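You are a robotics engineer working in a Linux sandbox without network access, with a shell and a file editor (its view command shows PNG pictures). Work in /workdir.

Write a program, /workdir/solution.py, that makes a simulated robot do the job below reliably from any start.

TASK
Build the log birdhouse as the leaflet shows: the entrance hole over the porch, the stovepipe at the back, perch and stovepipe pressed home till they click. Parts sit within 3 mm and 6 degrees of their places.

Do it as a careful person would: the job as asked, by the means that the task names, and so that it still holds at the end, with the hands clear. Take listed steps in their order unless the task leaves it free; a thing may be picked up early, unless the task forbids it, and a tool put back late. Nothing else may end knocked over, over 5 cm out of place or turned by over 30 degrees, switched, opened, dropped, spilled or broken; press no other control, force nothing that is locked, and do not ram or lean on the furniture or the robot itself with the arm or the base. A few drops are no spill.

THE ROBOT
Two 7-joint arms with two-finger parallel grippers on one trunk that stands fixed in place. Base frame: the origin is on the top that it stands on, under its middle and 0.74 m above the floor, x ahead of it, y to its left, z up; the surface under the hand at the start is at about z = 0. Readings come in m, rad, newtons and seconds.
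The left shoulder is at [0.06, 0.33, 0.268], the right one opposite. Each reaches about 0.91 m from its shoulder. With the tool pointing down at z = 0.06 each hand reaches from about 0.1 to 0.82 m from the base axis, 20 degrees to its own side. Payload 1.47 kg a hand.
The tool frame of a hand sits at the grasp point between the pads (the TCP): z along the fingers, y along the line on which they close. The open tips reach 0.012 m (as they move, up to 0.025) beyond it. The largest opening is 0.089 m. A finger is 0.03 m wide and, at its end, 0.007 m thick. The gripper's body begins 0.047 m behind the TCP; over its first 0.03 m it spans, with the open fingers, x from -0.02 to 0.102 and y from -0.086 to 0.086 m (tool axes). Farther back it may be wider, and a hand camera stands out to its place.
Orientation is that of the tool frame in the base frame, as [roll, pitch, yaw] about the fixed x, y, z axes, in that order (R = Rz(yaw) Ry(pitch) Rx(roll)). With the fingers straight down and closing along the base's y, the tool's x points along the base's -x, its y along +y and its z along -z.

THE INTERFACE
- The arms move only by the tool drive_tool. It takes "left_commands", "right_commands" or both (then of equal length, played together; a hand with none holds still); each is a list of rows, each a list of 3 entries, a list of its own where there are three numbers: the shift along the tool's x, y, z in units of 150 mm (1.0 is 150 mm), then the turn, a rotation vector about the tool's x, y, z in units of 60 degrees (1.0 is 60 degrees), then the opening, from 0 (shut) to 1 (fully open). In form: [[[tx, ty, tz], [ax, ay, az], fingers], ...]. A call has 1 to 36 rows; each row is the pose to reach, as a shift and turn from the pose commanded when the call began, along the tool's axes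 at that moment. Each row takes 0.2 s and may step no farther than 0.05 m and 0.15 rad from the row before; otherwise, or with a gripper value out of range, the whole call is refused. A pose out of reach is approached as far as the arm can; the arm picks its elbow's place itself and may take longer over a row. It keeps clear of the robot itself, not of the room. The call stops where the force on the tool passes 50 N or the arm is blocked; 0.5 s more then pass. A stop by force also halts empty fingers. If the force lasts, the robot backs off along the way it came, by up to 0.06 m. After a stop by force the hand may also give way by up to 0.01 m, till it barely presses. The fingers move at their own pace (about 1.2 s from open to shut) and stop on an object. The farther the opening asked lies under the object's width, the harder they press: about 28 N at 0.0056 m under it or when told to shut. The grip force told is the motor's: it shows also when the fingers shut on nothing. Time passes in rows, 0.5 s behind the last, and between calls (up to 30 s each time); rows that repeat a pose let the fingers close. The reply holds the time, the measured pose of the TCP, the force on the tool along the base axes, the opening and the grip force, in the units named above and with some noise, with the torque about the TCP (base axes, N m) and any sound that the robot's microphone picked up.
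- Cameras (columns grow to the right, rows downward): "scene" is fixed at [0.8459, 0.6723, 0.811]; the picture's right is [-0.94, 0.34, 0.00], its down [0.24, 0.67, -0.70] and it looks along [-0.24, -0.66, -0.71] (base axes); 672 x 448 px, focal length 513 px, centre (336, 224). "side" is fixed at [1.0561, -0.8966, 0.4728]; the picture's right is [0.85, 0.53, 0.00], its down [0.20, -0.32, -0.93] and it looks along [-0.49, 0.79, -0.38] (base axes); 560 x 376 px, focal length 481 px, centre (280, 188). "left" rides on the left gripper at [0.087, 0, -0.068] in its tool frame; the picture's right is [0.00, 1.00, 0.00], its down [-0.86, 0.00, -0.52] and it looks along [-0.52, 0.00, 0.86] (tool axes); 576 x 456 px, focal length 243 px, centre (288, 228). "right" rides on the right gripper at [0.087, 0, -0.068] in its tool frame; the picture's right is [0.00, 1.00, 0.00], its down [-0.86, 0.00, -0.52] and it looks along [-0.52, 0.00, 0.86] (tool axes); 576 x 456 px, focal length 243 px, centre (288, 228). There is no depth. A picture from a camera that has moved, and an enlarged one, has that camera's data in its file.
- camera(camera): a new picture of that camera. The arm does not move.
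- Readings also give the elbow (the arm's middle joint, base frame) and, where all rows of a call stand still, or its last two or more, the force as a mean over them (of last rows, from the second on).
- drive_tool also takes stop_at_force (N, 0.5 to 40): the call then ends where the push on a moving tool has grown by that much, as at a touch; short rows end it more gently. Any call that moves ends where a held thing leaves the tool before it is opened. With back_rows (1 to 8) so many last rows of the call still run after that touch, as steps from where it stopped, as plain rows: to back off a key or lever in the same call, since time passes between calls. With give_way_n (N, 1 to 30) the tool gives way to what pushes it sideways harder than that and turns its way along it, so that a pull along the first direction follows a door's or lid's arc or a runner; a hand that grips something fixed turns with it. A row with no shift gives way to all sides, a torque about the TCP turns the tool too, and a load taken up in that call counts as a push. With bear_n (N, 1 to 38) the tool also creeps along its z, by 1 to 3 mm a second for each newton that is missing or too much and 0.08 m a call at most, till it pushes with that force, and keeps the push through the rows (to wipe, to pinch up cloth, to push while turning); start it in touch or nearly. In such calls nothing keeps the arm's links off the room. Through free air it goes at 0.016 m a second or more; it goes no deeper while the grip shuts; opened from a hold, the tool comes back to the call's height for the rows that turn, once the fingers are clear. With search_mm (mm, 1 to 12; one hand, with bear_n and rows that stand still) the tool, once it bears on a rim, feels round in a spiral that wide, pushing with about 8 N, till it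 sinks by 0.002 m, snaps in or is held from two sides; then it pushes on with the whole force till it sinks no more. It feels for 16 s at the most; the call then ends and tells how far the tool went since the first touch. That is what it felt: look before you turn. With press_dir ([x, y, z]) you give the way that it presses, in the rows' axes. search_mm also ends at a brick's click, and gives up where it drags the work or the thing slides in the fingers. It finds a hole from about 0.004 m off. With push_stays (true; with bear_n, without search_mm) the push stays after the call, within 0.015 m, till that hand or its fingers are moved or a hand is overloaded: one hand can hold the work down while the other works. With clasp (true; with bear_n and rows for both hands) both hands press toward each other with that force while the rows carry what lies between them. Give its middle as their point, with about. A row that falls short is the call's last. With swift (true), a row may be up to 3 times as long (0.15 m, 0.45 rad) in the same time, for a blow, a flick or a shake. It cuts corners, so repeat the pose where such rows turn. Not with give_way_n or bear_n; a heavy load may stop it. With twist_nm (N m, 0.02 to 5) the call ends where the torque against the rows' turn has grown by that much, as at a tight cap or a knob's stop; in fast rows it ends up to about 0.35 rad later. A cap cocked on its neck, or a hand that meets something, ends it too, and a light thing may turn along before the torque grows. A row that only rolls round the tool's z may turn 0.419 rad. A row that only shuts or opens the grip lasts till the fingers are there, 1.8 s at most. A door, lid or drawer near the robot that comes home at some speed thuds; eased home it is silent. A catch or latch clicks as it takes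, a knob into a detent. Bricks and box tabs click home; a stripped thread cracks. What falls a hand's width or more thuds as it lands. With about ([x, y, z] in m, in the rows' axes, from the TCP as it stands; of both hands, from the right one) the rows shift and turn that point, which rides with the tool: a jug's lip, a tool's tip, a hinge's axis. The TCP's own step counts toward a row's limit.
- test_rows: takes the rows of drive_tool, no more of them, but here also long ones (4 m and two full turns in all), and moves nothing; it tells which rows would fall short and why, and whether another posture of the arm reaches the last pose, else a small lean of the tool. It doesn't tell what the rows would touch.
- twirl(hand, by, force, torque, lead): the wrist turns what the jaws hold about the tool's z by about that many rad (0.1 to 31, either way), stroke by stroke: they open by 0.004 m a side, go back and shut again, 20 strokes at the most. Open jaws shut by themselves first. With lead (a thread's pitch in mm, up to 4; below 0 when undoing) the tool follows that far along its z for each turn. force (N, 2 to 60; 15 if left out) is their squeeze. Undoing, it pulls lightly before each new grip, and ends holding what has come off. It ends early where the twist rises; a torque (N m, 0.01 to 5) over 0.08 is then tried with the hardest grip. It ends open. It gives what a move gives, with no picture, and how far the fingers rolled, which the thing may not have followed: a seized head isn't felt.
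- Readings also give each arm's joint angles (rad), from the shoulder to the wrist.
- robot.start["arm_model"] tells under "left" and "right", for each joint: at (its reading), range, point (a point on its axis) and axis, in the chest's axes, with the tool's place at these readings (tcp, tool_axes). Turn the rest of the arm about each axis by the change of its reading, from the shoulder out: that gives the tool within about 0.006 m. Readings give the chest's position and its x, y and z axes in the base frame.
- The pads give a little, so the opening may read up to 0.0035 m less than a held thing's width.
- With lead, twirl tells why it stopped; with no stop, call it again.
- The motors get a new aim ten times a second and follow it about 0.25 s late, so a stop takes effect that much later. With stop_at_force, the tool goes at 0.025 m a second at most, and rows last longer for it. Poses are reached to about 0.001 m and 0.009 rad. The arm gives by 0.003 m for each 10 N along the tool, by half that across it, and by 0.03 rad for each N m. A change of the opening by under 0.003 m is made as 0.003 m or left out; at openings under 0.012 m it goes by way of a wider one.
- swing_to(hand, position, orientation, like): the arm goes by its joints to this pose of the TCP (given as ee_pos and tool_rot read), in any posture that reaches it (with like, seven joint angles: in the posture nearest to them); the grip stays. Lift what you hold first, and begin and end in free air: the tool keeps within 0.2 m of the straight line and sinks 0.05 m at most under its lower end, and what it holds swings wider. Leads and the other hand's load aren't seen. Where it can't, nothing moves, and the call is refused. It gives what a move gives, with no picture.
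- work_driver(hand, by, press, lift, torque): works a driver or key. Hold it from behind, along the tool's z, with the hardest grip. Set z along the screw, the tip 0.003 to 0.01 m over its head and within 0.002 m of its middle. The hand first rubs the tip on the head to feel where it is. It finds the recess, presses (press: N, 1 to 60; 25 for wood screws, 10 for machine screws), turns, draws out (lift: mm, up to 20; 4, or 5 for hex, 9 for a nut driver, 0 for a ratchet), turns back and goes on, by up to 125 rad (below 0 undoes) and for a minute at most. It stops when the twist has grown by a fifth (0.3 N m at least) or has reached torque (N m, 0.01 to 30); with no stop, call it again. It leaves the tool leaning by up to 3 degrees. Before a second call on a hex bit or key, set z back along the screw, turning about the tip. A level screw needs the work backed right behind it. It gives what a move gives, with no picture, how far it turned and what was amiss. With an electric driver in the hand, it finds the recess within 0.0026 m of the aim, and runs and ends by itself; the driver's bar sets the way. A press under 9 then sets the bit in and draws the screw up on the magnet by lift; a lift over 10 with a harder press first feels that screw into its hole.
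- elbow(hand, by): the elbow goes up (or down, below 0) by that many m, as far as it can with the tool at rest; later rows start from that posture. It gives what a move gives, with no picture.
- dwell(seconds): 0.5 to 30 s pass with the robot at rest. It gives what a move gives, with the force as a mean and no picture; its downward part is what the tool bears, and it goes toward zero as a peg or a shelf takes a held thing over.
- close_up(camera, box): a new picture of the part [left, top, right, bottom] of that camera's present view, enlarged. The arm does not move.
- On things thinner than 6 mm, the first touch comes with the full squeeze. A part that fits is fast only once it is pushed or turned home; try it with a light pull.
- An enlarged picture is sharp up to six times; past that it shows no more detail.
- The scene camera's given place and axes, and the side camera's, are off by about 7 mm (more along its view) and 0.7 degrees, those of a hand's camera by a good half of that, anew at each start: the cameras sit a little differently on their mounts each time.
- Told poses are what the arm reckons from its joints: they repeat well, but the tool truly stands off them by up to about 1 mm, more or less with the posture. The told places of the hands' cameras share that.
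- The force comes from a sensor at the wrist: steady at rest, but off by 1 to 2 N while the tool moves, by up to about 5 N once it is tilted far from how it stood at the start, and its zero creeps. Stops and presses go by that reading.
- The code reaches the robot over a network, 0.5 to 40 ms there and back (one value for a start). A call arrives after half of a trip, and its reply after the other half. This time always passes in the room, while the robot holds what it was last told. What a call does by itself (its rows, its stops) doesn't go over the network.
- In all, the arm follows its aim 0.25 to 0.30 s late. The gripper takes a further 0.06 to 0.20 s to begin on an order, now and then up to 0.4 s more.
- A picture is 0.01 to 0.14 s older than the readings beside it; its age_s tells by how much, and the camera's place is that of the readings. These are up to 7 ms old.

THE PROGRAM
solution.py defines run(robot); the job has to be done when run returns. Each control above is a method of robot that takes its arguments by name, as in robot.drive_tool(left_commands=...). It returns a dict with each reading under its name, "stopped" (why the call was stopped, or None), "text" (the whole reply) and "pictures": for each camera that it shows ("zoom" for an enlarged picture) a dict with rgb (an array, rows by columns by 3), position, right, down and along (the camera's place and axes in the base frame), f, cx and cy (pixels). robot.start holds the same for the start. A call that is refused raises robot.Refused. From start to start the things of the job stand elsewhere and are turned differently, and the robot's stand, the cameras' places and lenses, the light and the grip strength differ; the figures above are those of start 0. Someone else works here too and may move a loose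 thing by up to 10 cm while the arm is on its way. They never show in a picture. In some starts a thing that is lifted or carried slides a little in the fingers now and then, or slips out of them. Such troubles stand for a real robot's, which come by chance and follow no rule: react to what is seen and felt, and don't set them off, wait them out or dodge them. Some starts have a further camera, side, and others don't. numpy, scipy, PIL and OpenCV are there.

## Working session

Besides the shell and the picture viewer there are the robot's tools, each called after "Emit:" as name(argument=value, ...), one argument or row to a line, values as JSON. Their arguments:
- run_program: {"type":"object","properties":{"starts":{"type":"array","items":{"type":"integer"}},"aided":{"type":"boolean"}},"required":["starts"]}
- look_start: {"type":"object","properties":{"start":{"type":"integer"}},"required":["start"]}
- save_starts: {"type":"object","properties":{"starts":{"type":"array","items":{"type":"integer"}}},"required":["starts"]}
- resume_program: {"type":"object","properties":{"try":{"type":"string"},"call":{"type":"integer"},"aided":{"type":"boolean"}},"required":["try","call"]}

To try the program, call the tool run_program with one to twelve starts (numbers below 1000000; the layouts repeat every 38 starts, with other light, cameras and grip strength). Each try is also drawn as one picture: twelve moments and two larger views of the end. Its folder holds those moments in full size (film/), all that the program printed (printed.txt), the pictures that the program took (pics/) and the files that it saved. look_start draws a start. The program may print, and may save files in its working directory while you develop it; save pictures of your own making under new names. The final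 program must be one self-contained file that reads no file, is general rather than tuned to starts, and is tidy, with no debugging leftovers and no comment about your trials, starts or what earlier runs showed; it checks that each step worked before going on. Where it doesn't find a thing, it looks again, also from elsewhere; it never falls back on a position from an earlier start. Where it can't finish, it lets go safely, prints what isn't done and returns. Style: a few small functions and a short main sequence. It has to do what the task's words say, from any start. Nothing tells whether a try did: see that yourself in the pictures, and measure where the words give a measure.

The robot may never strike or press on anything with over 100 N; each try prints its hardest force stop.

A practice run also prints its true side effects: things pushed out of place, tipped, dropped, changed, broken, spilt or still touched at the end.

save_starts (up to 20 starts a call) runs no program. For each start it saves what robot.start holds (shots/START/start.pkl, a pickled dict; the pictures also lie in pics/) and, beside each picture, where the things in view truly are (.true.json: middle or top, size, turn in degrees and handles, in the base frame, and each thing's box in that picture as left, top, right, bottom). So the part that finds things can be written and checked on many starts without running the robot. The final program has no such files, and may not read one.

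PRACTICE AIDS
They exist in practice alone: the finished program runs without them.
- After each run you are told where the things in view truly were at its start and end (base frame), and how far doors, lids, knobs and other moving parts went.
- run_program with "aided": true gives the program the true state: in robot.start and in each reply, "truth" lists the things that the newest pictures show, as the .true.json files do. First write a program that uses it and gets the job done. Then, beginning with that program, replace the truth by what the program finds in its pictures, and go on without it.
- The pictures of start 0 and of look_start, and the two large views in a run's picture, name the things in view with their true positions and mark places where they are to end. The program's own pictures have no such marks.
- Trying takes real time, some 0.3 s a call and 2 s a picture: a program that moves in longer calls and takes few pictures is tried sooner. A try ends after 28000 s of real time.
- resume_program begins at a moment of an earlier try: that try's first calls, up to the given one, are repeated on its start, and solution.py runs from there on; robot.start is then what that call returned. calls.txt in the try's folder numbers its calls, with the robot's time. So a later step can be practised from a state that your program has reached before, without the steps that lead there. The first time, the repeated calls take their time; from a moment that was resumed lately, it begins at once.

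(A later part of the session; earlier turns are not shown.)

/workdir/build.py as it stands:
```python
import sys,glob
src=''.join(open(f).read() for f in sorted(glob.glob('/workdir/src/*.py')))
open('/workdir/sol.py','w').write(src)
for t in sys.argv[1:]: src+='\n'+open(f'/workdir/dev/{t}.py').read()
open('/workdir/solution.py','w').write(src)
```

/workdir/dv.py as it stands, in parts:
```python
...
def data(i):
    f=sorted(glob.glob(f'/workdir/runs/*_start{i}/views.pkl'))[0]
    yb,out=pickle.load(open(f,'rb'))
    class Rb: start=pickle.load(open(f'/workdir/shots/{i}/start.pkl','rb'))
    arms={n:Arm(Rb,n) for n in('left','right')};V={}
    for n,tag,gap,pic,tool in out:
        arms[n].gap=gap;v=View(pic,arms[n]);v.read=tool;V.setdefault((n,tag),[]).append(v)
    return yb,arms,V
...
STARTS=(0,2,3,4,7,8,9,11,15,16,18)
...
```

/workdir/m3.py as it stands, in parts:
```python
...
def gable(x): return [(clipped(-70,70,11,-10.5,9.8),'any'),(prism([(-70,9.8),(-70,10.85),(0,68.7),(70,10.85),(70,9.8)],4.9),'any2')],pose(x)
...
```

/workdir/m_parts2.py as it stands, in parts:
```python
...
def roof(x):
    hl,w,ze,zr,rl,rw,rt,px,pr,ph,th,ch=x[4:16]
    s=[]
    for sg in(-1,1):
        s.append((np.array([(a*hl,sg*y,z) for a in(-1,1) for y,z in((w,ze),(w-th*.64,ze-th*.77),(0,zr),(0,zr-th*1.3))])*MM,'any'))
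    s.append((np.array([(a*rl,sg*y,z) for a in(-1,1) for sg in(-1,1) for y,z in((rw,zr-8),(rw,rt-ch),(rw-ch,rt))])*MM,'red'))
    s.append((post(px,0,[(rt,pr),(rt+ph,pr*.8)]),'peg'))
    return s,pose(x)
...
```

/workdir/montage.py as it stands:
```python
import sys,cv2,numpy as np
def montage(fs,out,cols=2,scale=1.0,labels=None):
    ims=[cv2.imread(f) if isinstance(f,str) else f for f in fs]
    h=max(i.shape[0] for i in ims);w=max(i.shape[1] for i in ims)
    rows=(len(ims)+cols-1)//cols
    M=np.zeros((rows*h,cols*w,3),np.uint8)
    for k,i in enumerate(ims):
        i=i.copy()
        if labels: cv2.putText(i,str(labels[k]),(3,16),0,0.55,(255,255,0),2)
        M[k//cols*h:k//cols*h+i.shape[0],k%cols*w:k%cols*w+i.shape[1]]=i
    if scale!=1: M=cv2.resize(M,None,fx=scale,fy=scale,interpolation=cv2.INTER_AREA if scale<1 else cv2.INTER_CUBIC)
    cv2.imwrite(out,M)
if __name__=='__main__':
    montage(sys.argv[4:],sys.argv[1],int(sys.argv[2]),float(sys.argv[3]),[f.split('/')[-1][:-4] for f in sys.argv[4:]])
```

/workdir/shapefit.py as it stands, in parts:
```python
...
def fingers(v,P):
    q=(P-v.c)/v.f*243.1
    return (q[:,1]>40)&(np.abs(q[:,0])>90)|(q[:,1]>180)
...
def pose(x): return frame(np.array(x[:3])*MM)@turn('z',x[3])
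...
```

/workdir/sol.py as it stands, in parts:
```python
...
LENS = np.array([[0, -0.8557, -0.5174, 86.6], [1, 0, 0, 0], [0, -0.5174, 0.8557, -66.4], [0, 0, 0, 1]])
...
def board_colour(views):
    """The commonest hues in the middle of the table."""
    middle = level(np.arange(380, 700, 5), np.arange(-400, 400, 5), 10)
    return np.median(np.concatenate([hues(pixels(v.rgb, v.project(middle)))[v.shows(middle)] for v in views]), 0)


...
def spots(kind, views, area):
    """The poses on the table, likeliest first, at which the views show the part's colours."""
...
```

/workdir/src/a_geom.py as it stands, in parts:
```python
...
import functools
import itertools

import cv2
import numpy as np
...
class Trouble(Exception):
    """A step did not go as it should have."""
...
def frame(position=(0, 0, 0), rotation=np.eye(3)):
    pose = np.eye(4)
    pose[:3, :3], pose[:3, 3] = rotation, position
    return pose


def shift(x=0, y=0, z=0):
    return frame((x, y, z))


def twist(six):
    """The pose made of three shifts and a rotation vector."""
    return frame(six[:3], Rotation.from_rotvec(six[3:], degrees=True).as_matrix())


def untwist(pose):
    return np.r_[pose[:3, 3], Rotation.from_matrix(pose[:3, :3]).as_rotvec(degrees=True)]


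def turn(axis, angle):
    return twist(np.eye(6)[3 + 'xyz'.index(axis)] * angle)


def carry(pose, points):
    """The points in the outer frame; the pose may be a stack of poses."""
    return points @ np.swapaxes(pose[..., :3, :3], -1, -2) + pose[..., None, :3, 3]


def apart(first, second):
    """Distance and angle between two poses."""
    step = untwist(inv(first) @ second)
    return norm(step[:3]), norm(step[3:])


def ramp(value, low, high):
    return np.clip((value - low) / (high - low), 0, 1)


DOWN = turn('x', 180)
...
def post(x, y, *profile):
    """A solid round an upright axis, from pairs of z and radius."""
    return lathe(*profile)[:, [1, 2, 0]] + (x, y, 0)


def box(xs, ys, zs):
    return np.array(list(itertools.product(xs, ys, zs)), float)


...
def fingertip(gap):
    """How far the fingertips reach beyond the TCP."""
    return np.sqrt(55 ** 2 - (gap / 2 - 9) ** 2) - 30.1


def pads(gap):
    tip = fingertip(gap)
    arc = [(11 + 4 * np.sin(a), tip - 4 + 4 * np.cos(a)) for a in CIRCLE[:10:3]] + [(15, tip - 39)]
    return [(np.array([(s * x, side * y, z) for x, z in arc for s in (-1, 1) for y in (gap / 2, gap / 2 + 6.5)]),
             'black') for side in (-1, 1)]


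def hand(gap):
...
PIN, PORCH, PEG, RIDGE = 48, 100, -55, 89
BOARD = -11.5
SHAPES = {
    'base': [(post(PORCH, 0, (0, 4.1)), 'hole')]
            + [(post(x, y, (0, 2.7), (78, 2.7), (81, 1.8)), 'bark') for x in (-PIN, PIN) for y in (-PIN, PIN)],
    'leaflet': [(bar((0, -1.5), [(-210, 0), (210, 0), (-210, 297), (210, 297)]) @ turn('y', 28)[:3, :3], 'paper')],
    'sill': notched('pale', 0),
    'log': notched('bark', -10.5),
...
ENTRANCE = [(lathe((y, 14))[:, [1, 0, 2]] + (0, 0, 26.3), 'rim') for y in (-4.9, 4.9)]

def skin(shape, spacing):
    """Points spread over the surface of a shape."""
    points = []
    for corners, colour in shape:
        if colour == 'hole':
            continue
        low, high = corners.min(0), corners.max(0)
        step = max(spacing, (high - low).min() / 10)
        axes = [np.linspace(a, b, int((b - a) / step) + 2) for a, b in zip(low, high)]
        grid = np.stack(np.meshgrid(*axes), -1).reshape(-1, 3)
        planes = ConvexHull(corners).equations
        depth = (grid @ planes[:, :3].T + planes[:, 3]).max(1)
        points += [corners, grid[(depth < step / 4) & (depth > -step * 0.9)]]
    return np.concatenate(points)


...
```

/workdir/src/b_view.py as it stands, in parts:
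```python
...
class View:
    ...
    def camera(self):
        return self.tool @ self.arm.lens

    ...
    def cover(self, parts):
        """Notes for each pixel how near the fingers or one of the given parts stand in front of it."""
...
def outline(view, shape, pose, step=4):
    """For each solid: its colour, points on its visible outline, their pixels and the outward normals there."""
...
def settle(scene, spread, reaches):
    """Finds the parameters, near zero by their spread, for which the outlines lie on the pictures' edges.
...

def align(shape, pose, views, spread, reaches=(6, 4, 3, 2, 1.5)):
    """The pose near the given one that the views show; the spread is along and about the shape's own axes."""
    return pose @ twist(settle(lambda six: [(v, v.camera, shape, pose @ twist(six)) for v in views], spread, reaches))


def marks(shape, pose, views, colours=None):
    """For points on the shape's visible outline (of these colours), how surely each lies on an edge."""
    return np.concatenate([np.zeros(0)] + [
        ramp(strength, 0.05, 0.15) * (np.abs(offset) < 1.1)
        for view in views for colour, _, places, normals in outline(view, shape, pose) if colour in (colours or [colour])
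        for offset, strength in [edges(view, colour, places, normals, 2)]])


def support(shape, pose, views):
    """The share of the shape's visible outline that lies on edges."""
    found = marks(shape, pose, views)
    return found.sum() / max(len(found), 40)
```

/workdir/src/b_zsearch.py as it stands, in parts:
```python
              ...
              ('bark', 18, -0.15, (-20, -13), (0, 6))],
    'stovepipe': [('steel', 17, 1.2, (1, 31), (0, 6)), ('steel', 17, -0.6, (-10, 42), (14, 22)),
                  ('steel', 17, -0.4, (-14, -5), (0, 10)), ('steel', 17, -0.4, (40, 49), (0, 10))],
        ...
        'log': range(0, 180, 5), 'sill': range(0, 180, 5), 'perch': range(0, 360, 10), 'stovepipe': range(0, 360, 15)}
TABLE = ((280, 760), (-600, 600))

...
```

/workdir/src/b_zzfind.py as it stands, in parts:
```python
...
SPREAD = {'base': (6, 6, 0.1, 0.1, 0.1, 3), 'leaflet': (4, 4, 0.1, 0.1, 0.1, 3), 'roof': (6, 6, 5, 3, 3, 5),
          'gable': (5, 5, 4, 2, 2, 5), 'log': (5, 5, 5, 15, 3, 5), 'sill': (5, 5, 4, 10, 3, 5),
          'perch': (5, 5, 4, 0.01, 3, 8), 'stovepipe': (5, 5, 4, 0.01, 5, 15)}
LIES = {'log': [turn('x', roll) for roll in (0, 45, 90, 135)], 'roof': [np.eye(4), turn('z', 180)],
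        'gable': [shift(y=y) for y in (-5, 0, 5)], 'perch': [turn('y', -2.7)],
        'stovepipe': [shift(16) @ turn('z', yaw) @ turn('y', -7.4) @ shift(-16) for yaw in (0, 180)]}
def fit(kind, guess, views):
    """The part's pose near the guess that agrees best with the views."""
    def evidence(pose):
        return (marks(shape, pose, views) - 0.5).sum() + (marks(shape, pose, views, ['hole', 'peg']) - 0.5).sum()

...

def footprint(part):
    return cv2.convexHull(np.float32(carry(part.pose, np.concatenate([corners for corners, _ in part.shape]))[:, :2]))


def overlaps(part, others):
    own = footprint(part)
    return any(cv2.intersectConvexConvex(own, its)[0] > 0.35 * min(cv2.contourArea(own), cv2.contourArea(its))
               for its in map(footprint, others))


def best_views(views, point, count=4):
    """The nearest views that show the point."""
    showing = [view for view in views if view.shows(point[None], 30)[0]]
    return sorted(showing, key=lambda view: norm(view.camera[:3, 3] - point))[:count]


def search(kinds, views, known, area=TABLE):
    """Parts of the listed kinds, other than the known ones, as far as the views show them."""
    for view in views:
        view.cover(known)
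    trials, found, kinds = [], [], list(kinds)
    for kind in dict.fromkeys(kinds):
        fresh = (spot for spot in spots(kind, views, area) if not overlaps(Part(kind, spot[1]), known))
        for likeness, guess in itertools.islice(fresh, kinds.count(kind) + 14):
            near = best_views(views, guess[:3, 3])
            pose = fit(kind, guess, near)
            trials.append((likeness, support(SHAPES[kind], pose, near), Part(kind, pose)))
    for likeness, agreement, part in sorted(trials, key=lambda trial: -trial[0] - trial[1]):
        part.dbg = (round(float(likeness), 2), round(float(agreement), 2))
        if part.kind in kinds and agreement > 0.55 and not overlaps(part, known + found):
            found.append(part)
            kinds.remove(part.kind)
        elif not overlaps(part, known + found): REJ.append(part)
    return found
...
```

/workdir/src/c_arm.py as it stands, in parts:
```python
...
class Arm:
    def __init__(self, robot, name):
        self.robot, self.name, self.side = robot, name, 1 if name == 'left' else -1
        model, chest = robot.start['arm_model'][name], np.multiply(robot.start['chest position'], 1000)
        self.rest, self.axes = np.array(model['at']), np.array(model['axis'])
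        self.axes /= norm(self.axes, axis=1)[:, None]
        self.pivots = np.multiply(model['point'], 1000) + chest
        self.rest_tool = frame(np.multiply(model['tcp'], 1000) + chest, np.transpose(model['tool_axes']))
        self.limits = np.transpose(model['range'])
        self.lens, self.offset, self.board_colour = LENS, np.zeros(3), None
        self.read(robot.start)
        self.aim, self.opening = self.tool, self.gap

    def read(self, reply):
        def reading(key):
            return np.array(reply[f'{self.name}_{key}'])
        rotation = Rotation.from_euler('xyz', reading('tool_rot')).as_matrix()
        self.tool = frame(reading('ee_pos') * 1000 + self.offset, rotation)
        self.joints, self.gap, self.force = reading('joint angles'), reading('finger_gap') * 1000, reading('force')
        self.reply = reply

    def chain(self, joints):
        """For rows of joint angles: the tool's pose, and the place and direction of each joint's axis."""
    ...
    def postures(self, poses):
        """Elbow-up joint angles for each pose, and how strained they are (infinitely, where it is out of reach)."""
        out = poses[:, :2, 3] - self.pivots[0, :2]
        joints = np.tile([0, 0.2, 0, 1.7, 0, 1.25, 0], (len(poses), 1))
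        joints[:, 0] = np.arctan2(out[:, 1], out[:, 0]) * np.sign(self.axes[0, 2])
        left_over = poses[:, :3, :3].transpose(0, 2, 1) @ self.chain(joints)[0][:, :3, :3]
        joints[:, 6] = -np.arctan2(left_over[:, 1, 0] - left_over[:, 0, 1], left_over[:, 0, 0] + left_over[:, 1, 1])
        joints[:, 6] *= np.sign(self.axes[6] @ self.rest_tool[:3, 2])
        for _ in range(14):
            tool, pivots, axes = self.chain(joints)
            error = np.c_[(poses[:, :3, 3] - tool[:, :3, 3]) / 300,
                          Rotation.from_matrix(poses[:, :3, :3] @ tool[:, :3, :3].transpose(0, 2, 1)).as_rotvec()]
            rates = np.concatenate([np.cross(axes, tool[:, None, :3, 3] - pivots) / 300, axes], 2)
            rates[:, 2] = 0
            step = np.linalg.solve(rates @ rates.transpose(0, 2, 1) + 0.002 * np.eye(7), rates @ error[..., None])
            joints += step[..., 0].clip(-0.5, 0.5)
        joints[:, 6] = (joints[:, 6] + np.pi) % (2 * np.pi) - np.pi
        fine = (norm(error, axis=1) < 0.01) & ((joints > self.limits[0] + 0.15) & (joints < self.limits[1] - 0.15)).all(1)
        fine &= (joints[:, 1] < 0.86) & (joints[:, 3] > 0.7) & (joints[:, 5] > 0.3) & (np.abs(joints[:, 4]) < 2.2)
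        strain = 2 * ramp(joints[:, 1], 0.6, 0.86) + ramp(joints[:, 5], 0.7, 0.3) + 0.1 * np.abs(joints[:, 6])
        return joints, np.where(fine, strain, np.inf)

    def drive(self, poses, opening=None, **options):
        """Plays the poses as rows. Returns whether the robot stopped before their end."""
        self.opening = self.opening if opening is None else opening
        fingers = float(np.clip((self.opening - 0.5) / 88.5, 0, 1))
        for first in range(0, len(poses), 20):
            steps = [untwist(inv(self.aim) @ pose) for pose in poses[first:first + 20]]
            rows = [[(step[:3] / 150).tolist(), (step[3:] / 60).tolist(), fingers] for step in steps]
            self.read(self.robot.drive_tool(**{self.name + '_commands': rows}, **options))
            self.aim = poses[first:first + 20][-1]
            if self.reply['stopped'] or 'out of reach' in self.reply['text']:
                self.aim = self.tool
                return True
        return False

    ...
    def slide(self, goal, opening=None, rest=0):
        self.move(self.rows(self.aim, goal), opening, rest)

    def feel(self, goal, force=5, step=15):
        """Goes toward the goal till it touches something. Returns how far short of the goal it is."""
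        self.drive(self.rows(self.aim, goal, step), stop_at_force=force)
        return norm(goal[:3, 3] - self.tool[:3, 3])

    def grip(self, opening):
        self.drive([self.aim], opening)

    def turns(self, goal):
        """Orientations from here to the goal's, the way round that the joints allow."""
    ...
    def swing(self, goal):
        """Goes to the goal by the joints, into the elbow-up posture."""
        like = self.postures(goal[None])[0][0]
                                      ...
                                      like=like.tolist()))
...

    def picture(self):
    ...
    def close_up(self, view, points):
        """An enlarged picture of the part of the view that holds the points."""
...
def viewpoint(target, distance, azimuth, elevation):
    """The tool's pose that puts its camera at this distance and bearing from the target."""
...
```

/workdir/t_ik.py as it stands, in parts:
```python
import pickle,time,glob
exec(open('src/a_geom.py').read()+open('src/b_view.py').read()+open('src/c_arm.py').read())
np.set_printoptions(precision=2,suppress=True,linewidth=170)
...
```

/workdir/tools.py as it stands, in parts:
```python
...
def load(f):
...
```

```bash
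cd /workdir && python3 - <<'EOF'
s=open('src/a_geom.py').read()
old=s[s.index("def skin(shape"):]
s=s.replace(old,'''JIG = [(box((-105, 247), (-450, 450), [-11]), 'board'), (box((-83, 133), (-88, 88), [0]), 'board'),
       (post(170.5, 189, (0, 11)), 'board')]


def skin(solids, spacing):
    """Points spread over the surfaces of convex solids."""
    points = []
    for corners in solids:
        for a, b, c in corners[ConvexHull(corners).simplices]:
            a, b, c = min((a, b, c), (b, c, a), (c, a, b), key=lambda ends: norm(ends[1] - ends[2]))
            u, v = np.meshgrid(*(np.linspace(0, 1, int(norm(side) / spacing) + 2) for side in (b - a, c - b)))
            points.append(a + u.reshape(-1, 1) * (b - a + v.reshape(-1, 1) * (c - b)))
    points = np.concatenate(points)
    return points[np.unique(np.rint(points / (0.8 * spacing)), axis=0, return_index=True)[1]].astype(np.float32)


@functools.cache
def part_skin(kind, spacing):
    return skin([corners for corners, colour in SHAPES[kind] if colour != 'hole'], spacing)


@functools.cache
def hand_skin(shut, opening):
    """The room that a hand needs to open and to draw back."""
    swept = [np.r_[a, b, b - (0, 0, BACK)] for (a, _), (b, _) in zip(hand(shut), hand(opening))]
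    tips = [np.r_[a, b] for (a, _), (b, _) in zip(pads(shut), pads(opening))]
    return np.concatenate(tips + [skin(swept[:4] + swept[5:6], 4), skin(swept[4:5] + swept[6:], 9)]).astype(np.float32)


class Part:
    def __init__(self, kind, pose):
        self.kind, self.pose, self.shape = kind, pose, SHAPES[kind]
        self.name, self.placed = kind, False
''').replace("BOARD = -11.5\n","BACK = 40\n")
open('src/a_geom.py','w').write(s)

s=open('src/b_zsearch.py').read()
s=s.replace("TABLE = ((280, 760), (-600, 600))","TABLE = ((280, 750), (-570, 545))")
open('src/b_zsearch.py','w').write(s)

s=open('src/c_arm.py').read()
old=s[s.index("        fine &= (joints[:, 1] < 0.86)"):s.index("    def drive(")]
s=s.replace(old,'''        room = self.room(joints)
        fine &= (joints[:, 3] > 0.45) & (joints[:, 5] > 0.3) & (np.abs(joints[:, 4]) < 2.2) & (room > 1.04)
        fine &= self.side * poses[:, 1, 3] > -170
        strain = (ramp(joints[:, 1], 0.7, 1.2) + ramp(joints[:, 5], 0.7, 0.3) + 0.1 * np.abs(joints[:, 6])
                  + ramp(room, 1.3, 1.12) + 12 * ramp(room, 1.12, 1.04))
        return joints, np.where(fine, strain, np.inf)

    def room(self, joints):
        """How far the leaflet's top edge is from the upper arm, in units of the arm's own half thickness."""
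        if self.leaflet is None:
            return np.full(len(joints), 2.0)
        edge = carry(self.leaflet.pose, np.linspace(*self.leaflet.shape[0][0][2:4], 40)) - self.pivots[1]
        axes = self.chain(joints)[2]
        beside, below = axes[:, 1] @ edge.T / 112, np.cross(axes[:, 1], axes[:, 2]) @ edge.T / 68
        return np.cbrt(np.abs(beside) ** 3 + np.abs(below) ** 3).min(1) + 0.15 * ramp(joints[:, 1], 0.6, 0.4)

''').replace("self.lens, self.offset, self.board_colour = LENS, np.zeros(3), None","self.lens, self.offset, self.board_colour, self.leaflet = LENS, np.zeros(3), None, None")
open('src/c_arm.py','w').write(s)
EOF
cat > src/d_plan.py <<'EOF'


# ---------------------------------------------------------------- planning grasps

CORNER, CELLS = np.array([60, -760]), (860, 1520)


def heights(solids):
    """A map, in cells of 1 mm, of how high sets of points reach."""
    grid = np.zeros(CELLS, np.float32)
    for points in solids:
        np.maximum.at(grid, cells_of(points), points[:, 2].astype(np.float32))
    return grid


def cells_of(points):
    return tuple(np.clip(points[..., k] - (CORNER[k] - 0.5), 0, CELLS[k] - 1).astype(np.int32) for k in (0, 1))


def widen(grid, radius):
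    return cv2.dilate(grid, cv2.getStructuringElement(cv2.MORPH_ELLIPSE * (radius < 10), (2 * radius + 1,) * 2))


def relief(parts):
    return heights(carry(part.pose, part_skin(part.kind, 1.5)) for part in parts)


def ground(base):
    grid = np.zeros(CELLS, np.float32)
    for corners in (carry(base.pose, corners) for corners, _ in JIG):
        rim = cv2.convexHull(np.rint(corners[:, :2] - CORNER)[:, ::-1].astype(np.int32))
        cv2.fillConvexPoly(grid, rim, corners[:, 2].mean())
    return grid


class Clutter:
    """What stands in a hand's way."""

    def __init__(self, floor, parts):
        self.floor, self.things = floor, relief(parts)
        self.margins = [(widen(np.maximum(floor + over, self.things + beside * (self.things > 0)), beside), cost)
                        for beside, over, cost in ((1, 0.3, np.inf), (3, 0.3, 2), (6, 1.8, 0.6))]

    def cost(self, arm, tools, width, opening):
        """How awkward each of these poses is for the arm and its hand."""
        cost = arm.postures(tools)[1] if len(tools) else np.zeros(0)
        reached = np.isfinite(cost)
        points = carry(tools[reached].astype(np.float32), hand_skin(width, opening))
        cells = cells_of(points)
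        for grid, penalty in self.margins:
            cost[reached] += np.where((grid[cells] > points[..., 2]).any(1), penalty, 0)
        return cost


# For each part: the width gripped, the height of the line gripped, and the choices of place along that line,
# of the fingers' reach below it, of the hand's pitch along it and of its lean across it.
GRIPS = {
    'log': (22, 0, (0, 10, -10, 20, -20, 32, -32, 55, -55), (8, 5.5, 3), (0, 15, -15, 30, -30), (0, 8, -8, 15, -15, 21, -21)),
    'sill': (22, 0, (0, 10, -10, 20, -20, 35, -35, 55, -55), (-0.7, -2), (0, 12, -12, 25, -25, 40, -40), (0, 5, -5, 10, -10)),
    'gable': (10, 48, (0, 12, -12, 25, -25), (12, 4), (0, 15, -15, 30, -30), (0,)),
    'roof': (16, 80, (0, 15, -15, 30, -30), (5,), (0, 15, -15, 30, -30), (0,)),
    'perch': (14, 0, (30, 38, 22, 46, 14, 54, 6), (6.5, 4), (45, 35, 55, 25, 0, 15, -15, -30), (0, 10, -10)),
    'stovepipe': (16, 0, (9, 12, 6, 15, 3, 0, -4, -8), (7, 4.5), (45, 35, 55, 25, 0, 15, -15, -30), (0, 10, -10)),
}


def holds(kind, grasp):
    """The length over which the pads would grip the part; zero if the hand would be in its way."""
    width = GRIPS[kind][0]
    points = carry(inv(grasp), part_skin(kind, 2))
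    if any(((points @ planes[:, :3].T + planes[:, 3]).max(1) < 0).any() for planes in hand_planes(width + 2)):
        return 0
    between = points[(np.abs(points[:, 0]) < 15) & (np.abs(points[:, 2] - fingertip(width) + 20) < 20.5)]
    touching = [between[side * between[:, 1] > width / 2 - 0.8, 0] for side in (-1, 1)]
    return min(np.ptp(line) if len(line) else 0 for line in touching)


@functools.cache
def hand_planes(gap):
    return [ConvexHull(corners).equations - (0, 0, 0, 4 * (k > 7)) for k, (corners, _) in enumerate(hand(gap))]


@functools.cache
def grasps(kind):
    """The tool's poses in the part's frame that hold it, and their costs, cheapest first."""
    width, height, places, reaches, pitches, leans = GRIPS[kind]
    found = []
    for place, reach, pitch, lean, flip in itertools.product(places, reaches, pitches, leans, (0, 180)):
        grasp = (shift(place, 0, height) @ turn('x', lean) @ shift(z=4 - reach) @ turn('y', pitch)
                 @ shift(-11 * np.sign(pitch)) @ turn('z', flip) @ DOWN @ shift(z=4 - fingertip(width)))
        length = holds(kind, grasp)
        if length > 5:
            found.append((abs(place - places[0]) / 25 + abs(pitch - pitches[0]) / 25 + abs(lean) / 12
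                          + 0.5 * reaches.index(reach) + 3 * ramp(length, 16, 5), grasp))
    found.sort(key=lambda choice: choice[0])
    return np.array([cost for cost, _ in found]), np.array([grasp for _, grasp in found])


def roll(pose):
    return (np.degrees(np.arctan2(pose[2, 1], pose[2, 2])) + 90) % 180 - 90


def unrolled(pose):
    return pose @ turn('x', -np.degrees(np.arctan2(pose[2, 1], pose[2, 2])))


class Move:
    """Which arm takes a part with which grasp and opening, and to which pose."""

    def __init__(self, cost, arm, part, grasp, opening, goal):
        self.cost, self.arm, self.part, self.grasp, self.opening, self.goal = cost, arm, part, grasp, opening, goal


def pickups(arm, part, clutter, batch=60):
    """Batches of the grasps that are free where the part lies: their least own cost, costs, grasps and opening."""
    costs, choices = grasps(part.kind)
    if part.kind == 'log':
        choices = turn('x', -roll(part.pose)) @ choices
    width = GRIPS[part.kind][0]
    for first in range(0, len(costs), batch):
        own, some = costs[first:first + batch], choices[first:first + batch]
        for play, penalty in ((10, 0), (5, 1)):
            cost = own + penalty + clutter.cost(arm, part.pose @ some, width, width + play)
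            free = np.isfinite(cost)
            yield own[0], cost[free], some[free], width + play


def cheapest(arms, part, goals, clutter, limit=30):
    """The best way, if any, to bring the part to one of the goals, which come as pairs of cost and pose."""
    best, width = None, GRIPS[part.kind][0]
    poses = np.array([pose for _, pose in goals])
    for arm in arms:
        for least, costs, some, opening in pickups(arm, part, clutter):
            if least + 1 > limit:
                break
            some, costs = some[costs < limit], costs[costs < limit]
            there = clutter.cost(arm, (poses[None] @ some[:, None]).reshape(-1, 4, 4), width, width + 6)
            total = there.reshape(len(some), len(goals)) + costs[:, None] + [cost for cost, _ in goals]
            if total.size and total.min() < limit:
                which, goal = np.unravel_index(total.argmin(), total.shape)
                limit, best = total.min(), Move(total.min(), arm, part, some[which], opening, poses[goal])
    return best


def seats(kind, pose):
    """The poses in which a hand may leave a part that belongs at this one, with their costs."""
    if kind in ('perch', 'stovepipe'):
        ways = [pose @ turn('x', angle) for angle in range(0, 360, 20)]
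    else:
        ways = [pose] if kind == 'roof' else [pose, pose @ turn('z', 180)]
    return [(cost, shift(z=drop) @ way) for way in ways for cost, drop in ((0, 0), (2, 4))]


UPRIGHT = turn('y', -90)
ACROSS = turn('z', 90)
STEPS = ([('perch', shift(PORCH) @ UPRIGHT), ('sill', shift(y=PIN)), ('sill', shift(y=-PIN))]
         + [('log', shift(side, 0, 10.5 * course) @ ACROSS if course % 2 else shift(0, side, 10.5 * course))
            for course in range(1, 7) for side in (PIN, -PIN)]
         + [('entrance gable', shift(PIN, 0, 73.5) @ ACROSS), ('plain gable', shift(-PIN, 0, 73.5) @ ACROSS),
            ('roof', shift(z=72.5)), ('stovepipe', shift(PEG, 0, 72.5 + RIDGE) @ UPRIGHT)])
EOF
python3 build.py
cat > t_g.py <<'EOF'
exec(open('/workdir/dv.py').read())
for k in GRIPS:
    t=time.time();print(k,len(part_skin(k,1.5)),len(part_skin(k,2)),len(grasps(k)[0]),round(time.time()-t,1))
print(len(hand_skin(22,32)))
for i in [int(a) for a in sys.argv[1:]] or STARTS:
    yb,arms,V=data(i);arms=list(arms.values())
    P=[Part(k,T) for k,T in pickle.load(open(f'v/found{i}.pkl','rb'))]
    base=P[0];floor=ground(base)
    for a in arms: a.leaflet=P[1]
    for p in P:
        if p.kind in('log','sill','gable','roof') and abs(roll(p.pose))<26 and p.pose[0,3]<700: p.pose=unrolled(p.pose)
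    out=[];t=time.time()
    for name,seat in STEPS:
        kind=name.split()[-1];best=None
        C=[p for p in P if p.kind==kind and not p.placed]
        for p in C:
            m=cheapest(arms,p,seats(kind,base.pose@seat),Clutter(floor,[q for q in P if q is not p]),best.cost if best else 30)
            best=m or best
            if best and best.cost<4 : break
        if best: 
            p=best.part;T=best.goal@best.grasp;T0=p.pose@best.grasp
            out.append('%s:%s%.1f(%.0f/%.0f)'%(kind[:2],best.arm.name[0],best.cost,np.degrees(np.arccos(-T0[2,2])),np.degrees(np.arccos(-T[2,2]))))
        else:
            p=C[0];cl=Clutter(floor,[q for q in P if q is not p])
            out.append('%s:NONE%s/%d'%(kind[:2],p.pose[:2,3].round(),sum(len(b[1]) for a in arms for b in pickups(a,p,cl))))
        p.pose=base.pose@seat;p.placed=True
    print(i,round(time.time()-t),' '.join(out))
EOF
timeout 550 python3 t_g.py 0 2
```

```text
log 8717 5192 1890 10.2
sill 6234 3697 943 3.7
gable 12659 7384 98 1.0
roof 51192 28666 50 1.8
perch 3170 1611 570 1.0
stovepipe 1736 1020 498 0.7
6616
0 17 pe:r2.5(22/65) si:r5.2(0/0) si:r10.1(27/27) lo:r3.6(17/17) lo:r1.0(0/0) lo:r1.4(0/0) lo:r1.7(0/0) lo:r2.2(8/8) lo:r1.7(0/0) lo:r1.2(0/0) lo:r1.4(0/0) lo:r1.7(0/0) lo:r1.2(0/0) lo:r1.1(0/3) lo:r1.8(0/0) ga:l0.3(0/0) ga:l0.1(1/0) ro:l0.3(0/0) st:NONE[661. 129.]/0
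2 15 pe:l2.7(22/65) si:r1.3(0/0) si:l5.2(0/0) lo:r3.0(17/17) lo:r1.0(0/0) lo:r1.3(15/15) lo:r1.4(15/15) lo:r2.5(8/8) lo:r1.7(0/0) lo:r1.2(0/0) lo:r1.4(0/0) lo:r1.9(0/0) lo:r1.6(0/0) lo:r1.7(0/0) lo:r1.7(6/11) ga:l0.4(0/0) ga:l0.2(0/0) ro:l0.1(0/0) st:l7.7(28/55)
```

```bash
cd /workdir && python3 - <<'EOF'
s=open('src/b_view.py').read()
old=s[s.index("def align("):s.index("def marks(")]
s=s.replace(old,'''def align(shape, pose, views, spread, reaches=(6, 4, 3, 2, 1.5), axes=np.eye(4)):
    """The pose near the given one that the views show; the spread is along and about these axes of the shape."""
    def moved(six):
        return pose @ axes @ twist(six) @ inv(axes)

    return moved(settle(lambda six: [(v, v.camera, shape, moved(six)) for v in views], spread, reaches))


''')
s+='''

def evidence(shape, pose, views):
    """How much speaks for this pose rather than against it; small features count double."""
    return (marks(shape, pose, views) - 0.5).sum() + (marks(shape, pose, views, ['hole', 'peg']) - 0.5).sum()
'''
open('src/b_view.py','w').write(s)

s=open('src/b_zzfind.py').read()
old=s[s.index("    def evidence(pose)"):s.index("def footprint")]
s=s.replace(old,'''    poses = [align(SHAPES[kind], guess @ lie, views, SPREAD[kind]) for lie in LIES.get(kind, [np.eye(4)])]
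    return max(poses, key=lambda pose: evidence(SHAPES[kind], pose, views))


''')
old=s[s.index("    for likeness, agreement, part in sorted"):]
s=s.replace(old,'''    for _, agreement, part in sorted(trials, key=lambda trial: -trial[0] - trial[1]):
        if part.kind in kinds and agreement > 0.55 and not overlaps(part, known + found):
            found.append(part)
            kinds.remove(part.kind)
    return found
''')
open('src/b_zzfind.py','w').write(s)

s=open('src/d_plan.py').read()
s=s.replace("""    points = carry(inv(grasp), part_skin(kind, 2))
""","""    points = carry(inv(grasp).astype(np.float32), part_skin(kind, 2.5))
    points = points[points[:, 2] < fingertip(width) + 0.5]
""").replace("((points @ planes[:, :3].T + planes[:, 3]).max(1) < 0)","((planes[:, :3] @ points.T + planes[:, 3:]).max(0) < 0)")
s=s.replace("np.abs(points[:, 2] - fingertip(width) + 20) < 20.5)","points[:, 2] > fingertip(width) - 39)")
s=s.replace("[ConvexHull(corners).equations - (0, 0, 0, 4 * (k > 7)) for k, (corners, _) in enumerate(hand(gap))]","""[np.float32(ConvexHull(corners).equations - (0, 0, 0, 4 * (k > 7)))
            for k, (corners, _) in enumerate(hand(gap))]""")
s=s.replace("""            cost[reached] += np.where((grid[cells] > points[..., 2]).any(1), penalty, 0)
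        return cost
""","""            cost[reached] += np.where((grid[cells] > points[..., 2]).any(1), penalty, 0)
        free = np.isfinite(cost)
        if free.any():
            cost[free] += 0.2 * arm.postures(shift(z=110) @ tools[free])[1]
        return cost
""")
open('src/d_plan.py','w').write(s)
EOF
cat > src/e_bench.py <<'EOF'


# ---------------------------------------------------------------- the workbench

KIT = ['roof', 'gable', 'gable'] + ['log'] * 12 + ['sill', 'sill', 'perch', 'stovepipe']
LOOKOUTS = [(440, 400), (640, 400), (640, 190), (440, 190), (440, -190), (640, -190), (640, -400), (440, -400)]
# The height of each part's origin over what it lies on, and its pitch there.
LYING = {'roof': (0.7, 0), 'gable': (10.5, 0), 'log': (10.5, 0), 'sill': (0, 0), 'perch': (7.9, -2.7),
         'stovepipe': (8.05, -7.4)}


class Bench:
    """What the robot knows of the table, and its ways of moving and looking there."""

    def __init__(self, robot):
        self.arms = [Arm(robot, name) for name in ('left', 'right')]
        self.base, self.fixed, self.parts, self.lost = None, [], [], []
        self.floor, self.working = np.zeros(CELLS, np.float32), None

    def others(self, part=None):
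        return self.fixed + [other for other in self.parts if other is not part]

    def loose(self):
        return [part for part in self.parts if not part.placed]

    def clutter(self, *leaving):
        return Clutter(self.floor, [part for part in self.others() if part not in leaving])

    def missing(self):
        return list((Counter(KIT) - Counter(part.kind for part in self.parts)).elements())

    def lose(self, part):
        self.parts.remove(part)
        self.lost.append(part.pose[:2, 3])

    # Moving.

    def skyline(self, load):
        """The height to keep over. It allows for loose parts that have been shifted, and for any not yet found."""
        standing = widen(np.maximum(self.floor, relief(self.others(load))), 28)
        loose = widen(relief([part for part in self.loose() if part is not load]), 110)
        return np.maximum(np.maximum(standing, loose), 110 if self.missing() else 32) + 10

    def travel(self, arm, goal, move=None, opening=None):
        """Takes the hand, and the part that it moves, over everything to the goal or to right above it."""
        if self.working not in (None, arm):
            self.park()
        self.working, poses = arm, arm.turns(goal)
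        poses[:, :3, 3], poses[0], poses[-1] = np.linspace(arm.aim[:3, 3], goal[:3, 3], len(poses)), arm.aim, goal
        points = hand_skin(10, 88 if arm.gap > 40 else 40)
        if move:
            points = np.r_[points, carry(inv(move.grasp), part_skin(move.part.kind, 5))]
        points = carry(poses, points)
        needed = poses[:, 2, 3] + (self.skyline(move and move.part)[cells_of(points)] - points[..., 2]).max(1).clip(0)
        rows = np.arange(len(poses))
        poses[:, 2, 3] = (needed - 25 * (np.abs(rows - rows[:, None]) - 1).clip(0)).max(1)
        arm.move(arm.rows(arm.aim, poses[0]) + list(poses[1:]), opening, rest=2)

    def park(self):
        if self.working:
            self.travel(self.working, self.working.parking)
        self.working = None

    # Looking.

    def look(self, target, distance, bearings, elevation=68, arms=None):
        """A picture of the target from the handiest of these bearings; None if the hands can get to none."""
        poses = np.array([viewpoint(target, distance, bearing, elevation) for bearing in bearings])
        choices = []
        for arm in arms or self.arms:
            joints, strain = arm.postures(poses)
            effort = strain + 0.2 * np.abs(joints - arm.joints).max(1) + (arm is not self.working) / 2
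            choices += [(cost - arm.side * target[1] / 150, arm, pose) for cost, pose in zip(effort, poses) if cost < 6]
        if not choices:
            return None
        _, arm, pose = min(choices, key=lambda choice: choice[0])
        self.travel(arm, pose)
        return arm.picture()

    def scan(self, targets, bearing):
        views = [self.look((x, y, 0), 310, [np.sign(y) * bearing], 85)
                 or self.look((x, y, 0), 310, range(0, 360, 45), 75) for x, y in targets]
        return [view for view in views if view]

    def find_missing(self, views=()):
        """Looks where parts were last seen, then over the whole table from several sides, till all are found."""
        rounds = [([(x + k, y) for x, y in self.lost for k in (-50, 50)], 90)] + [(LOOKOUTS, b) for b in (-90, 0, 150)]
        views, self.lost = list(views), []
        for targets, bearing in rounds:
            views += self.scan(targets, bearing)
            self.doubt(views)
            for kinds in (('roof', 'gable', 'log'), ('sill', 'perch', 'stovepipe')):
                self.parts += search([kind for kind in self.missing() if kind in kinds], views, self.others())
            if not self.missing():
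                break
        self.lost = []

    def doubt(self, views, but=None):
        """Gives up as lost the loose parts that are plainly not where they were."""
        for view in views:
            view.cover(self.others())
        for part in self.loose():
            near = [view for view in best_views(views, part.pose[:3, 3], 3)
                    if view.camera[2, 3] > 0.6 * norm(view.camera[:3, 3] - part.pose[:3, 3])]
            if part is not but and near and len(marks(part.shape, part.pose, near)) >= 30:
                pose = align(part.shape, part.pose, near, np.multiply(SPREAD[part.kind], 0.25))
                if support(part.shape, pose, near) < 0.4:
                    self.lose(part)

    def lying(self, part, x, y, yaw):
        """The pose in which the part would lie flat at this place."""
        height, pitch = LYING[part.kind]
        return shift(x, y, self.floor[cells_of(np.array([x, y]))] + height) @ turn('z', yaw) @ turn('y', pitch)

    def refine(self, part, views):
        """Measures a loose part afresh, as lying flat if the views allow that. Returns whether it is there."""
        for view in views:
            view.cover(self.others(part))
        shape, rolls = part.shape, part.kind == 'log'
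        free = align(shape, part.pose, views, np.multiply(SPREAD[part.kind], 0.3), (10, 6, 4, 3, 2))
        flat = self.lying(part, *free[:2, 3], np.degrees(np.arctan2(free[1, 0], free[0, 0])))
        lies = [flat] + [flat @ turn('x', angle) for angle in (roll(free), 35, 60, 90, 120, 145) if rolls]
        lies = [align(shape, lie, views, (3, 3, 0.3, 0.1 if lie is flat else 10, 0.1, 3)) for lie in lies]
        scores = [evidence(shape, pose, views) for pose in lies + [free]]
        scores[0] += 0.15 * abs(scores[0])
        part.pose = (lies + [free])[np.argmax(scores)]
        return support(shape, part.pose, views) > 0.5

    def side_views(self, part):
        """Slanting pictures of both faces of a gable or of the roof."""
        yaw = np.degrees(np.arctan2(part.pose[1, 0], part.pose[0, 0]))
        views = [self.look(part.pose[:3, 3] + (0, 0, 50), 230, [yaw + side + k for k in (0, 20, -20)], 52)
                 for side in (90, -90)]
        views = [view for view in views if view]
        if not (views and self.refine(part, views)):
            self.lose(part)
            raise Trouble(f'the {part.kind} is not where it was')
        return views


def rim_support(gable, views):
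    """How clearly the views show an entrance hole in the gable."""
    return max(support([ENTRANCE[int(carry(inv(gable.pose), view.camera[None, :3, 3])[0, 1] > 0)]], gable.pose, [view])
               for view in views)


def find_base(bench):
    """The base's pose, roughly."""
    for y, bearing in ((0, 90), (0, -90), (80, 0), (-80, 180)):
        view = bench.look((490, y, 40), 240, [bearing], 72, bench.arms[:1])
        if view:
            view.arm.board_colour = board_colour([view])
            for base in search(['base'], [view], [], ((380, 580), (-160, 160))):
                if support(base.shape, base.pose, [view]) > 0.75:
                    return base.pose
    raise Trouble('the base was not found')


def calibrate(bench, arm, base):
    """Finds how the hand's camera sits from pictures of the base's pins. Returns the base's pose and the pictures."""
    shape, views, zooms = SHAPES['base'], [], []
    for bearing in (90, 0, -90, 180):
        view = bench.look(carry(base, np.array([[20, 0, 35]]))[0], 215, [arm.side * bearing], arms=[arm])
        if view:
            views.append(view)
            zooms.append(arm.close_up(view, carry(base, box((-55, 108), (-55, 55), (0, 85)))))

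    def scene(values):
        return [(view, view.tool @ LENS @ twist(values[:6]), shape, base @ twist(values[6:])) for view in zooms]

    base = align(shape, base, views, SPREAD['base'], (10, 8, 6))
    values = settle(scene, (4, 4, 5, 0.6, 0.6, 0.6, 5, 5, 0.1, 0.1, 0.1, 2), (24, 16, 10, 6, 4, 3, 2, 2))
    arm.lens, base = LENS @ twist(values[:6]), base @ twist(values[6:])
    if len(zooms) < 3 or support(shape, base, zooms) < 0.6:
        raise Trouble(f'the {arm.name} camera could not be calibrated')
    return base, views


def get_to_know(bench):
    """Finds the base, calibrates both cameras on it, and finds the leaflet and the parts."""
    for arm in bench.arms[::-1]:
        arm.swing(arm.parking)
    base, views = find_base(bench), []
    for arm, lookouts in zip(bench.arms, (LOOKOUTS[3::-1], LOOKOUTS[4:])):
        base, own = calibrate(bench, arm, base)
        bench.base = bench.base or Part('base', base)
        arm.shift_by(bench.base.pose[:3, 3] - base[:3, 3])
        own += bench.scan(lookouts, 90)
        arm.board_colour = board_colour(own)
        views += own
    for view in views:
        view.cover([])
    leaflet = Part('leaflet', fit('leaflet', spots('leaflet', views, ((220, 380), (-150, 150)))[0][1], views))
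    bench.floor, bench.fixed = ground(bench.base), [bench.base, leaflet]
    for arm in bench.arms:
        arm.leaflet = leaflet
    bench.find_missing(views)
EOF
cat > src/f_build.py <<'EOF'


# ---------------------------------------------------------------- handling parts

def fetch(bench, move):
    """Grips the part, after making sure from above and from nearby that it and its neighbours are still there."""
    arm, part, width = move.arm, move.part, GRIPS[move.part.kind][0]
    planned = part.pose
    bench.travel(arm, part.pose @ move.grasp @ shift(z=-BACK), opening=move.opening)
    for near in (False, True):
        if near:
            arm.slide(part.pose @ move.grasp @ shift(z=-BACK), rest=2)
        view = arm.picture()
        if not bench.refine(part, [view]):
            bench.lose(part)
        bench.doubt([view], but=part)
        distance, angle = apart(planned, part.pose)
        if bench.lost or distance > 3 or angle > 6:
            raise Trouble(f'things near the {part.kind} are not as they were')
    tool = part.pose @ move.grasp
    if arm.feel(tool @ shift(z=-4), 6) > 2 or arm.feel(tool, 4, 1) > 2:
        arm.slide(tool @ shift(z=-BACK))
        bench.lose(part)
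        raise Trouble(f'the fingers met something beside the {part.kind}')
    arm.grip(0)
    arm.slide(shift(z=15) @ tool)
    check_grip(move)


def check_grip(move):
    if not -5 < move.arm.gap - GRIPS[move.part.kind][0] < 2.5:
        raise Trouble(f'the {move.part.kind} is not in the fingers')


def measure_grasp(move):
    """Sees how the part sits in the fingers."""
    check_grip(move)
    arm, shape = move.arm, move.part.shape
    view = arm.picture()
    pose = view.tool @ inv(move.grasp)
    closing = move.grasp[:3, 1] * (0, 1, 1) / norm(move.grasp[1:3, 1])
    place = (move.grasp @ shift(z=18))[0, 3], 0, GRIPS[move.part.kind][1]
    axes = frame(place, np.transpose([(1, 0, 0), closing, np.cross((1, 0, 0), closing)]))
    spread = 3, 0.4, 2, 6 if move.part.kind in ('log', 'sill') else 0.3, 3, 0.3
    slips = [np.zeros(6)] + [np.eye(6)[k] * size * sign for k, size in ((0, 5), (2, 4), (4, 7)) for sign in (1, -1)]
    poses = [align(shape, pose @ axes @ twist(slip) @ inv(axes), [view], spread, (12, 8, 5, 3, 2), axes) for slip in slips]
    scores = np.array([evidence(shape, pose, [view]) for pose in poses])
    scores[0] += 0.1 * abs(scores[0])
    move.part.pose = poses[scores.argmax()]
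    if support(shape, move.part.pose, [view]) < 0.4:
        raise Trouble(f'the {move.part.kind} sits oddly in the fingers')
    move.grasp = inv(move.part.pose) @ view.tool


def hold_over(bench, move, height, nudge=(0, 0)):
    """Brings the part to this height over its goal, checking how it sits in the fingers."""
    arm, pose = move.arm, shift(*nudge, height) @ move.goal
    if norm(arm.aim[:2, 3] - (pose @ move.grasp)[:2, 3]) > 15:
        bench.travel(arm, pose @ move.grasp, move)
    else:
        arm.slide(pose @ move.grasp, rest=2)
    for _ in range(3):
        measure_grasp(move)
        distance, angle = apart(move.part.pose, pose)
        arm.slide(pose @ move.grasp, rest=2)
        if distance < 2.5 and angle < 2:
            break
    width = GRIPS[move.part.kind][0]
    if np.isinf(bench.clutter(move.part).cost(arm, (shift(z=2) @ move.goal @ move.grasp)[None], width, width + 4)[0]):
        raise Trouble(f'the {move.part.kind} has slipped too far in the fingers')


def lower(move):
    """Lowers the part till it rests. Returns how high over its goal that is."""
    tool = move.goal @ move.grasp
    if move.arm.feel(shift(z=4) @ tool, 10) < 2:
        move.arm.feel(shift(z=-2.5) @ tool, 4, 1)
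    check_grip(move)
    return move.arm.tool[2, 3] - tool[2, 3]


def let_go(move):
    move.arm.grip(GRIPS[move.part.kind][0] + 6)
    move.arm.slide(move.arm.aim @ shift(z=-BACK), rest=2)


NUDGES = [(0, 0), (0, 0), (1.3, 0), (-1.3, 0), (0, 1.3), (0, -1.3)]


def thread(bench, move):
    """Lowers a log or gable over its two pins."""
    tips = bench.base.pose[2, 3] + 81 + (0 if move.part.kind == 'sill' else 5.25) - move.goal[2, 3]
    for nudge in NUDGES:
        hold_over(bench, move, tips + 11, nudge)
        if move.arm.feel(shift(*nudge, tips - 6) @ move.goal @ move.grasp, 3.5, 1.5) < 1.5:
            break
    else:
        raise Trouble(f'the {move.part.kind} did not go over the pins')
    if lower(move) > 3:
        raise Trouble(f'the {move.part.kind} did not go all the way down')


def rest_on(bench, move):
    """Sets a part down on the table, or the roof on the gables."""
    hold_over(bench, move, 20)
    if lower(move) > 4:
        raise Trouble(f'the {move.part.kind} met something on its way down')


def plug(bench, move):
    """Starts the perch in its hole, or the stovepipe on its peg."""
    hold_over(bench, move, 15)
    lower(move)


def install(bench, name, seat):
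    kind = name.split()[-1]
    parts = [part for part in bench.loose() if part.kind == kind]
    if kind == 'gable' and len(parts) == 2:
        parts = [max(parts, key=lambda gable: rim_support(gable, bench.side_views(gable)))]
    if kind == 'roof':
        parts[0].pose = fit('roof', parts[0].pose, bench.side_views(parts[0]))
    move = None
    for part in sorted(parts, key=lambda part: norm(part.pose[:2, 3] - seat[:2, 3])):
        move = cheapest(bench.arms, part, seats(kind, seat), bench.clutter(part), move.cost if move else 30) or move
        if move and move.cost < 3:
            break
    if not move:
        raise Trouble('no grasp')
    fetch(bench, move)
    {'roof': rest_on, 'perch': plug, 'stovepipe': plug}.get(kind, thread)(bench, move)
    measure_grasp(move)
    let_go(move)
    move.part.pose, move.part.placed = seat, True


def run(robot):
    bench = Bench(robot)
    get_to_know(bench)
    for name, seat in STEPS:
        install(bench, name, bench.base.pose @ seat)
    bench.park()
EOF
python3 - <<'EOF'
s=open('/workdir/src/c_arm.py').read()
s=s.replace("""        self.read(robot.start)
        self.aim, self.opening = self.tool, self.gap
""","""        self.parking = shift(380, self.side * 350, 270) @ turn('z', self.side * 90) @ DOWN
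        self.read(robot.start)
        self.aim, self.opening = self.tool, self.gap

    def shift_by(self, offset):
        \"\"\"Corrects where the arm reckons that it is.\"\"\"
        self.offset, self.aim = self.offset + offset, shift(*offset) @ self.aim
""")
open('/workdir/src/c_arm.py','w').write(s)
s=open('/workdir/src/a_geom.py').read()
s=s.replace("import itertools\n","import itertools\nfrom collections import Counter\n")
open('/workdir/src/a_geom.py','w').write(s)
EOF
cat > dev/log.py <<'EOF'
import os,time,traceback,pickle
np.set_printoptions(precision=1,suppress=True,linewidth=170)
_S={'n':0,'clock':0,'calls':0,'t0':time.time()}
def _p(*a): print('%4d %4.0fs'%(_S['calls'],_S['clock']),*a,flush=True)
def _draw(v,items,tag):
    im=v.rgb[...,::-1].astype(np.uint8).copy()
    for sh,T in items:
        for a in outline(v,sh,T):
            for p in a[2]: cv2.circle(im,tuple(np.round(p*16).astype(int).tolist()),9,(255,255,0),-1,cv2.LINE_AA,4)
    cv2.imwrite('d%04d_%s.jpg'%(_S['calls'],tag),im)
class _Rec:
    def __init__(s,robot): s.r=robot;s.start=robot.start;s.Refused=robot.Refused
    def __getattr__(s,k):
        def f(**kw):
            r=getattr(s.r,k)(**kw);_S['calls']+=1;_S['clock']=r.get('clock',_S['clock'])
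            for key in r:
                if 'leant' in key or 'sound' in key or 'heard' in key: _p('   !!',key,r[key])
            if r.get('stopped'): _p('   stop:',r['stopped'][:150])
            if k=='drive_tool' and ('bear_n' in kw or 'out of reach' in r['text']): _p('   text:',' | '.join(l for l in r['text'].split('\n') if not l.startswith(('left_','right_','chest','clock')))[:500])
            return r
        return f
def _wrap(owner,name,after):
    get=(lambda:owner[name]) if isinstance(owner,dict) else (lambda:getattr(owner,name))
    f=get()
    def g(*a,**k):
        pre=after(None,None,*a,**k)
        try: r=f(*a,**k)
        except Trouble as e:
            after(pre or (),e,*a,**k);raise
        after(pre or (),r,*a,**k);return r
    owner.__setitem__(name,g) if isinstance(owner,dict) else setattr(owner,name,g)
def _pic(pre,r,arm):
    if pre is not None: _S['view']=r;_S.setdefault('views',[]).append((_S['calls'],arm.name,r.told,r.gap))
def _refine(pre,r,b,part,views):
    if pre is None: return (part.pose,)
    _p(' refine',part.kind,r,'sup %.2f'%support(part.shape,part.pose,views),untwist(inv(pre[0])@part.pose),'z %.1f roll %.0f'%(part.pose[2,3],roll(part.pose)));_draw(views[-1],[(part.shape,part.pose)],'refine')
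def _mg(pre,r,move,*a):
    if pre is None: return (move.grasp,)
    v=_S['view'];_p(' inhand',r,'gap %.1f'%move.arm.gap,'sup %.2f'%support(move.part.shape,move.part.pose,[v]),'slip',untwist(pre[0]@inv(move.grasp)),'vs goal',untwist(inv(move.goal)@move.part.pose));_draw(v,[(move.part.shape,move.part.pose)],'hand')
def _feel(pre,r,arm,goal,*a,**k):
    if pre is not None: _p(' feel',a,'short %.1f'%r,'F',arm.force)
def _fetch(pre,r,b,m):
    if pre is None:
        T=m.part.pose@m.grasp;U=m.goal@m.grasp
        _p('FETCH',m.part.kind,m.arm.name,'cost %.1f'%m.cost,'at',m.part.pose[:3,3],'to',m.goal[:3,3],'tilt %.0f/%.0f'%(np.degrees(np.arccos(np.clip(-T[2,2],-1,1))),np.degrees(np.arccos(np.clip(-U[2,2],-1,1)))),'G',m.grasp[:3,3],'open',m.opening,'real %.0f'%(time.time()-_S['t0']))
    else: _p(' fetched',r,'gap %.1f'%m.arm.gap)
def _lose(pre,r,b,part):
    if pre is None: _p('LOSE',part.kind,part.pose[:3,3]);_draw(_S['view'],[(part.shape,part.pose)],'lose')
def _fm(pre,r,b,*a):
    if pre is not None: _p('FOUND; missing',b.missing())
def _rim(pre,r,g,views):
    if pre is not None: _p(' rim %.2f'%r,g.pose[:2,3])
def _install(pre,r,b,*a):
    if pre is None:
        _S['bench']=b
        pickle.dump(dict(base=b.base.pose,fixed=[(p.kind,p.pose) for p in b.fixed],parts=[(p.kind,p.pose,p.placed) for p in b.parts],working=b.working and b.working.name,
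            arms={x.name:(x.lens,x.offset,x.board_colour,x.aim,x.opening,x.gap) for x in b.arms},views=_S['views']),open('state%04d.pkl'%_S['calls'],'wb'))
        _p('STEP',a[0])
_G=globals()
_wrap(Arm,'picture',_pic);_wrap(Bench,'refine',_refine);_wrap(_G,'measure_grasp',_mg);_wrap(Arm,'feel',_feel);_wrap(_G,'fetch',_fetch);_wrap(Bench,'lose',_lose);_wrap(Bench,'find_missing',_fm);_wrap(_G,'rim_support',_rim);_wrap(_G,'install',_install)
_run=run
def run(robot):
    try: _run(_Rec(robot))
    except Exception: traceback.print_exc(file=__import__('sys').stdout)
    _p('END real %.0f'%(time.time()-_S['t0']))
EOF
cat > dev/logsonly.py <<'EOF'
STEPS=STEPS[1:-1]
EOF
python3 build.py log logsonly; timeout 300 python3 t_g.py 3
```

```text
log 8717 5192 1890 1.1
sill 6234 3697 819 0.6
gable 12659 7384 100 0.1
roof 51192 28666 50 0.3
perch 3170 1611 572 0.4
stovepipe 1736 1020 498 0.3
6616
3 17 pe:l1.6(33/55) si:l1.6(0/0) si:l6.0(0/0) lo:r3.7(15/15) lo:r1.5(0/0) lo:r1.3(0/0) lo:r1.6(0/0) lo:r2.0(8/8) lo:r1.4(0/0) lo:l1.5(0/0) lo:l1.2(0/0) lo:r1.3(0/0) lo:r1.2(0/0) lo:l0.7(0/0) lo:r6.1(8/36) ga:l0.3(0/0) ga:l0.3(0/0) ro:l0.2(5/0) st:l7.2(8/90)
```

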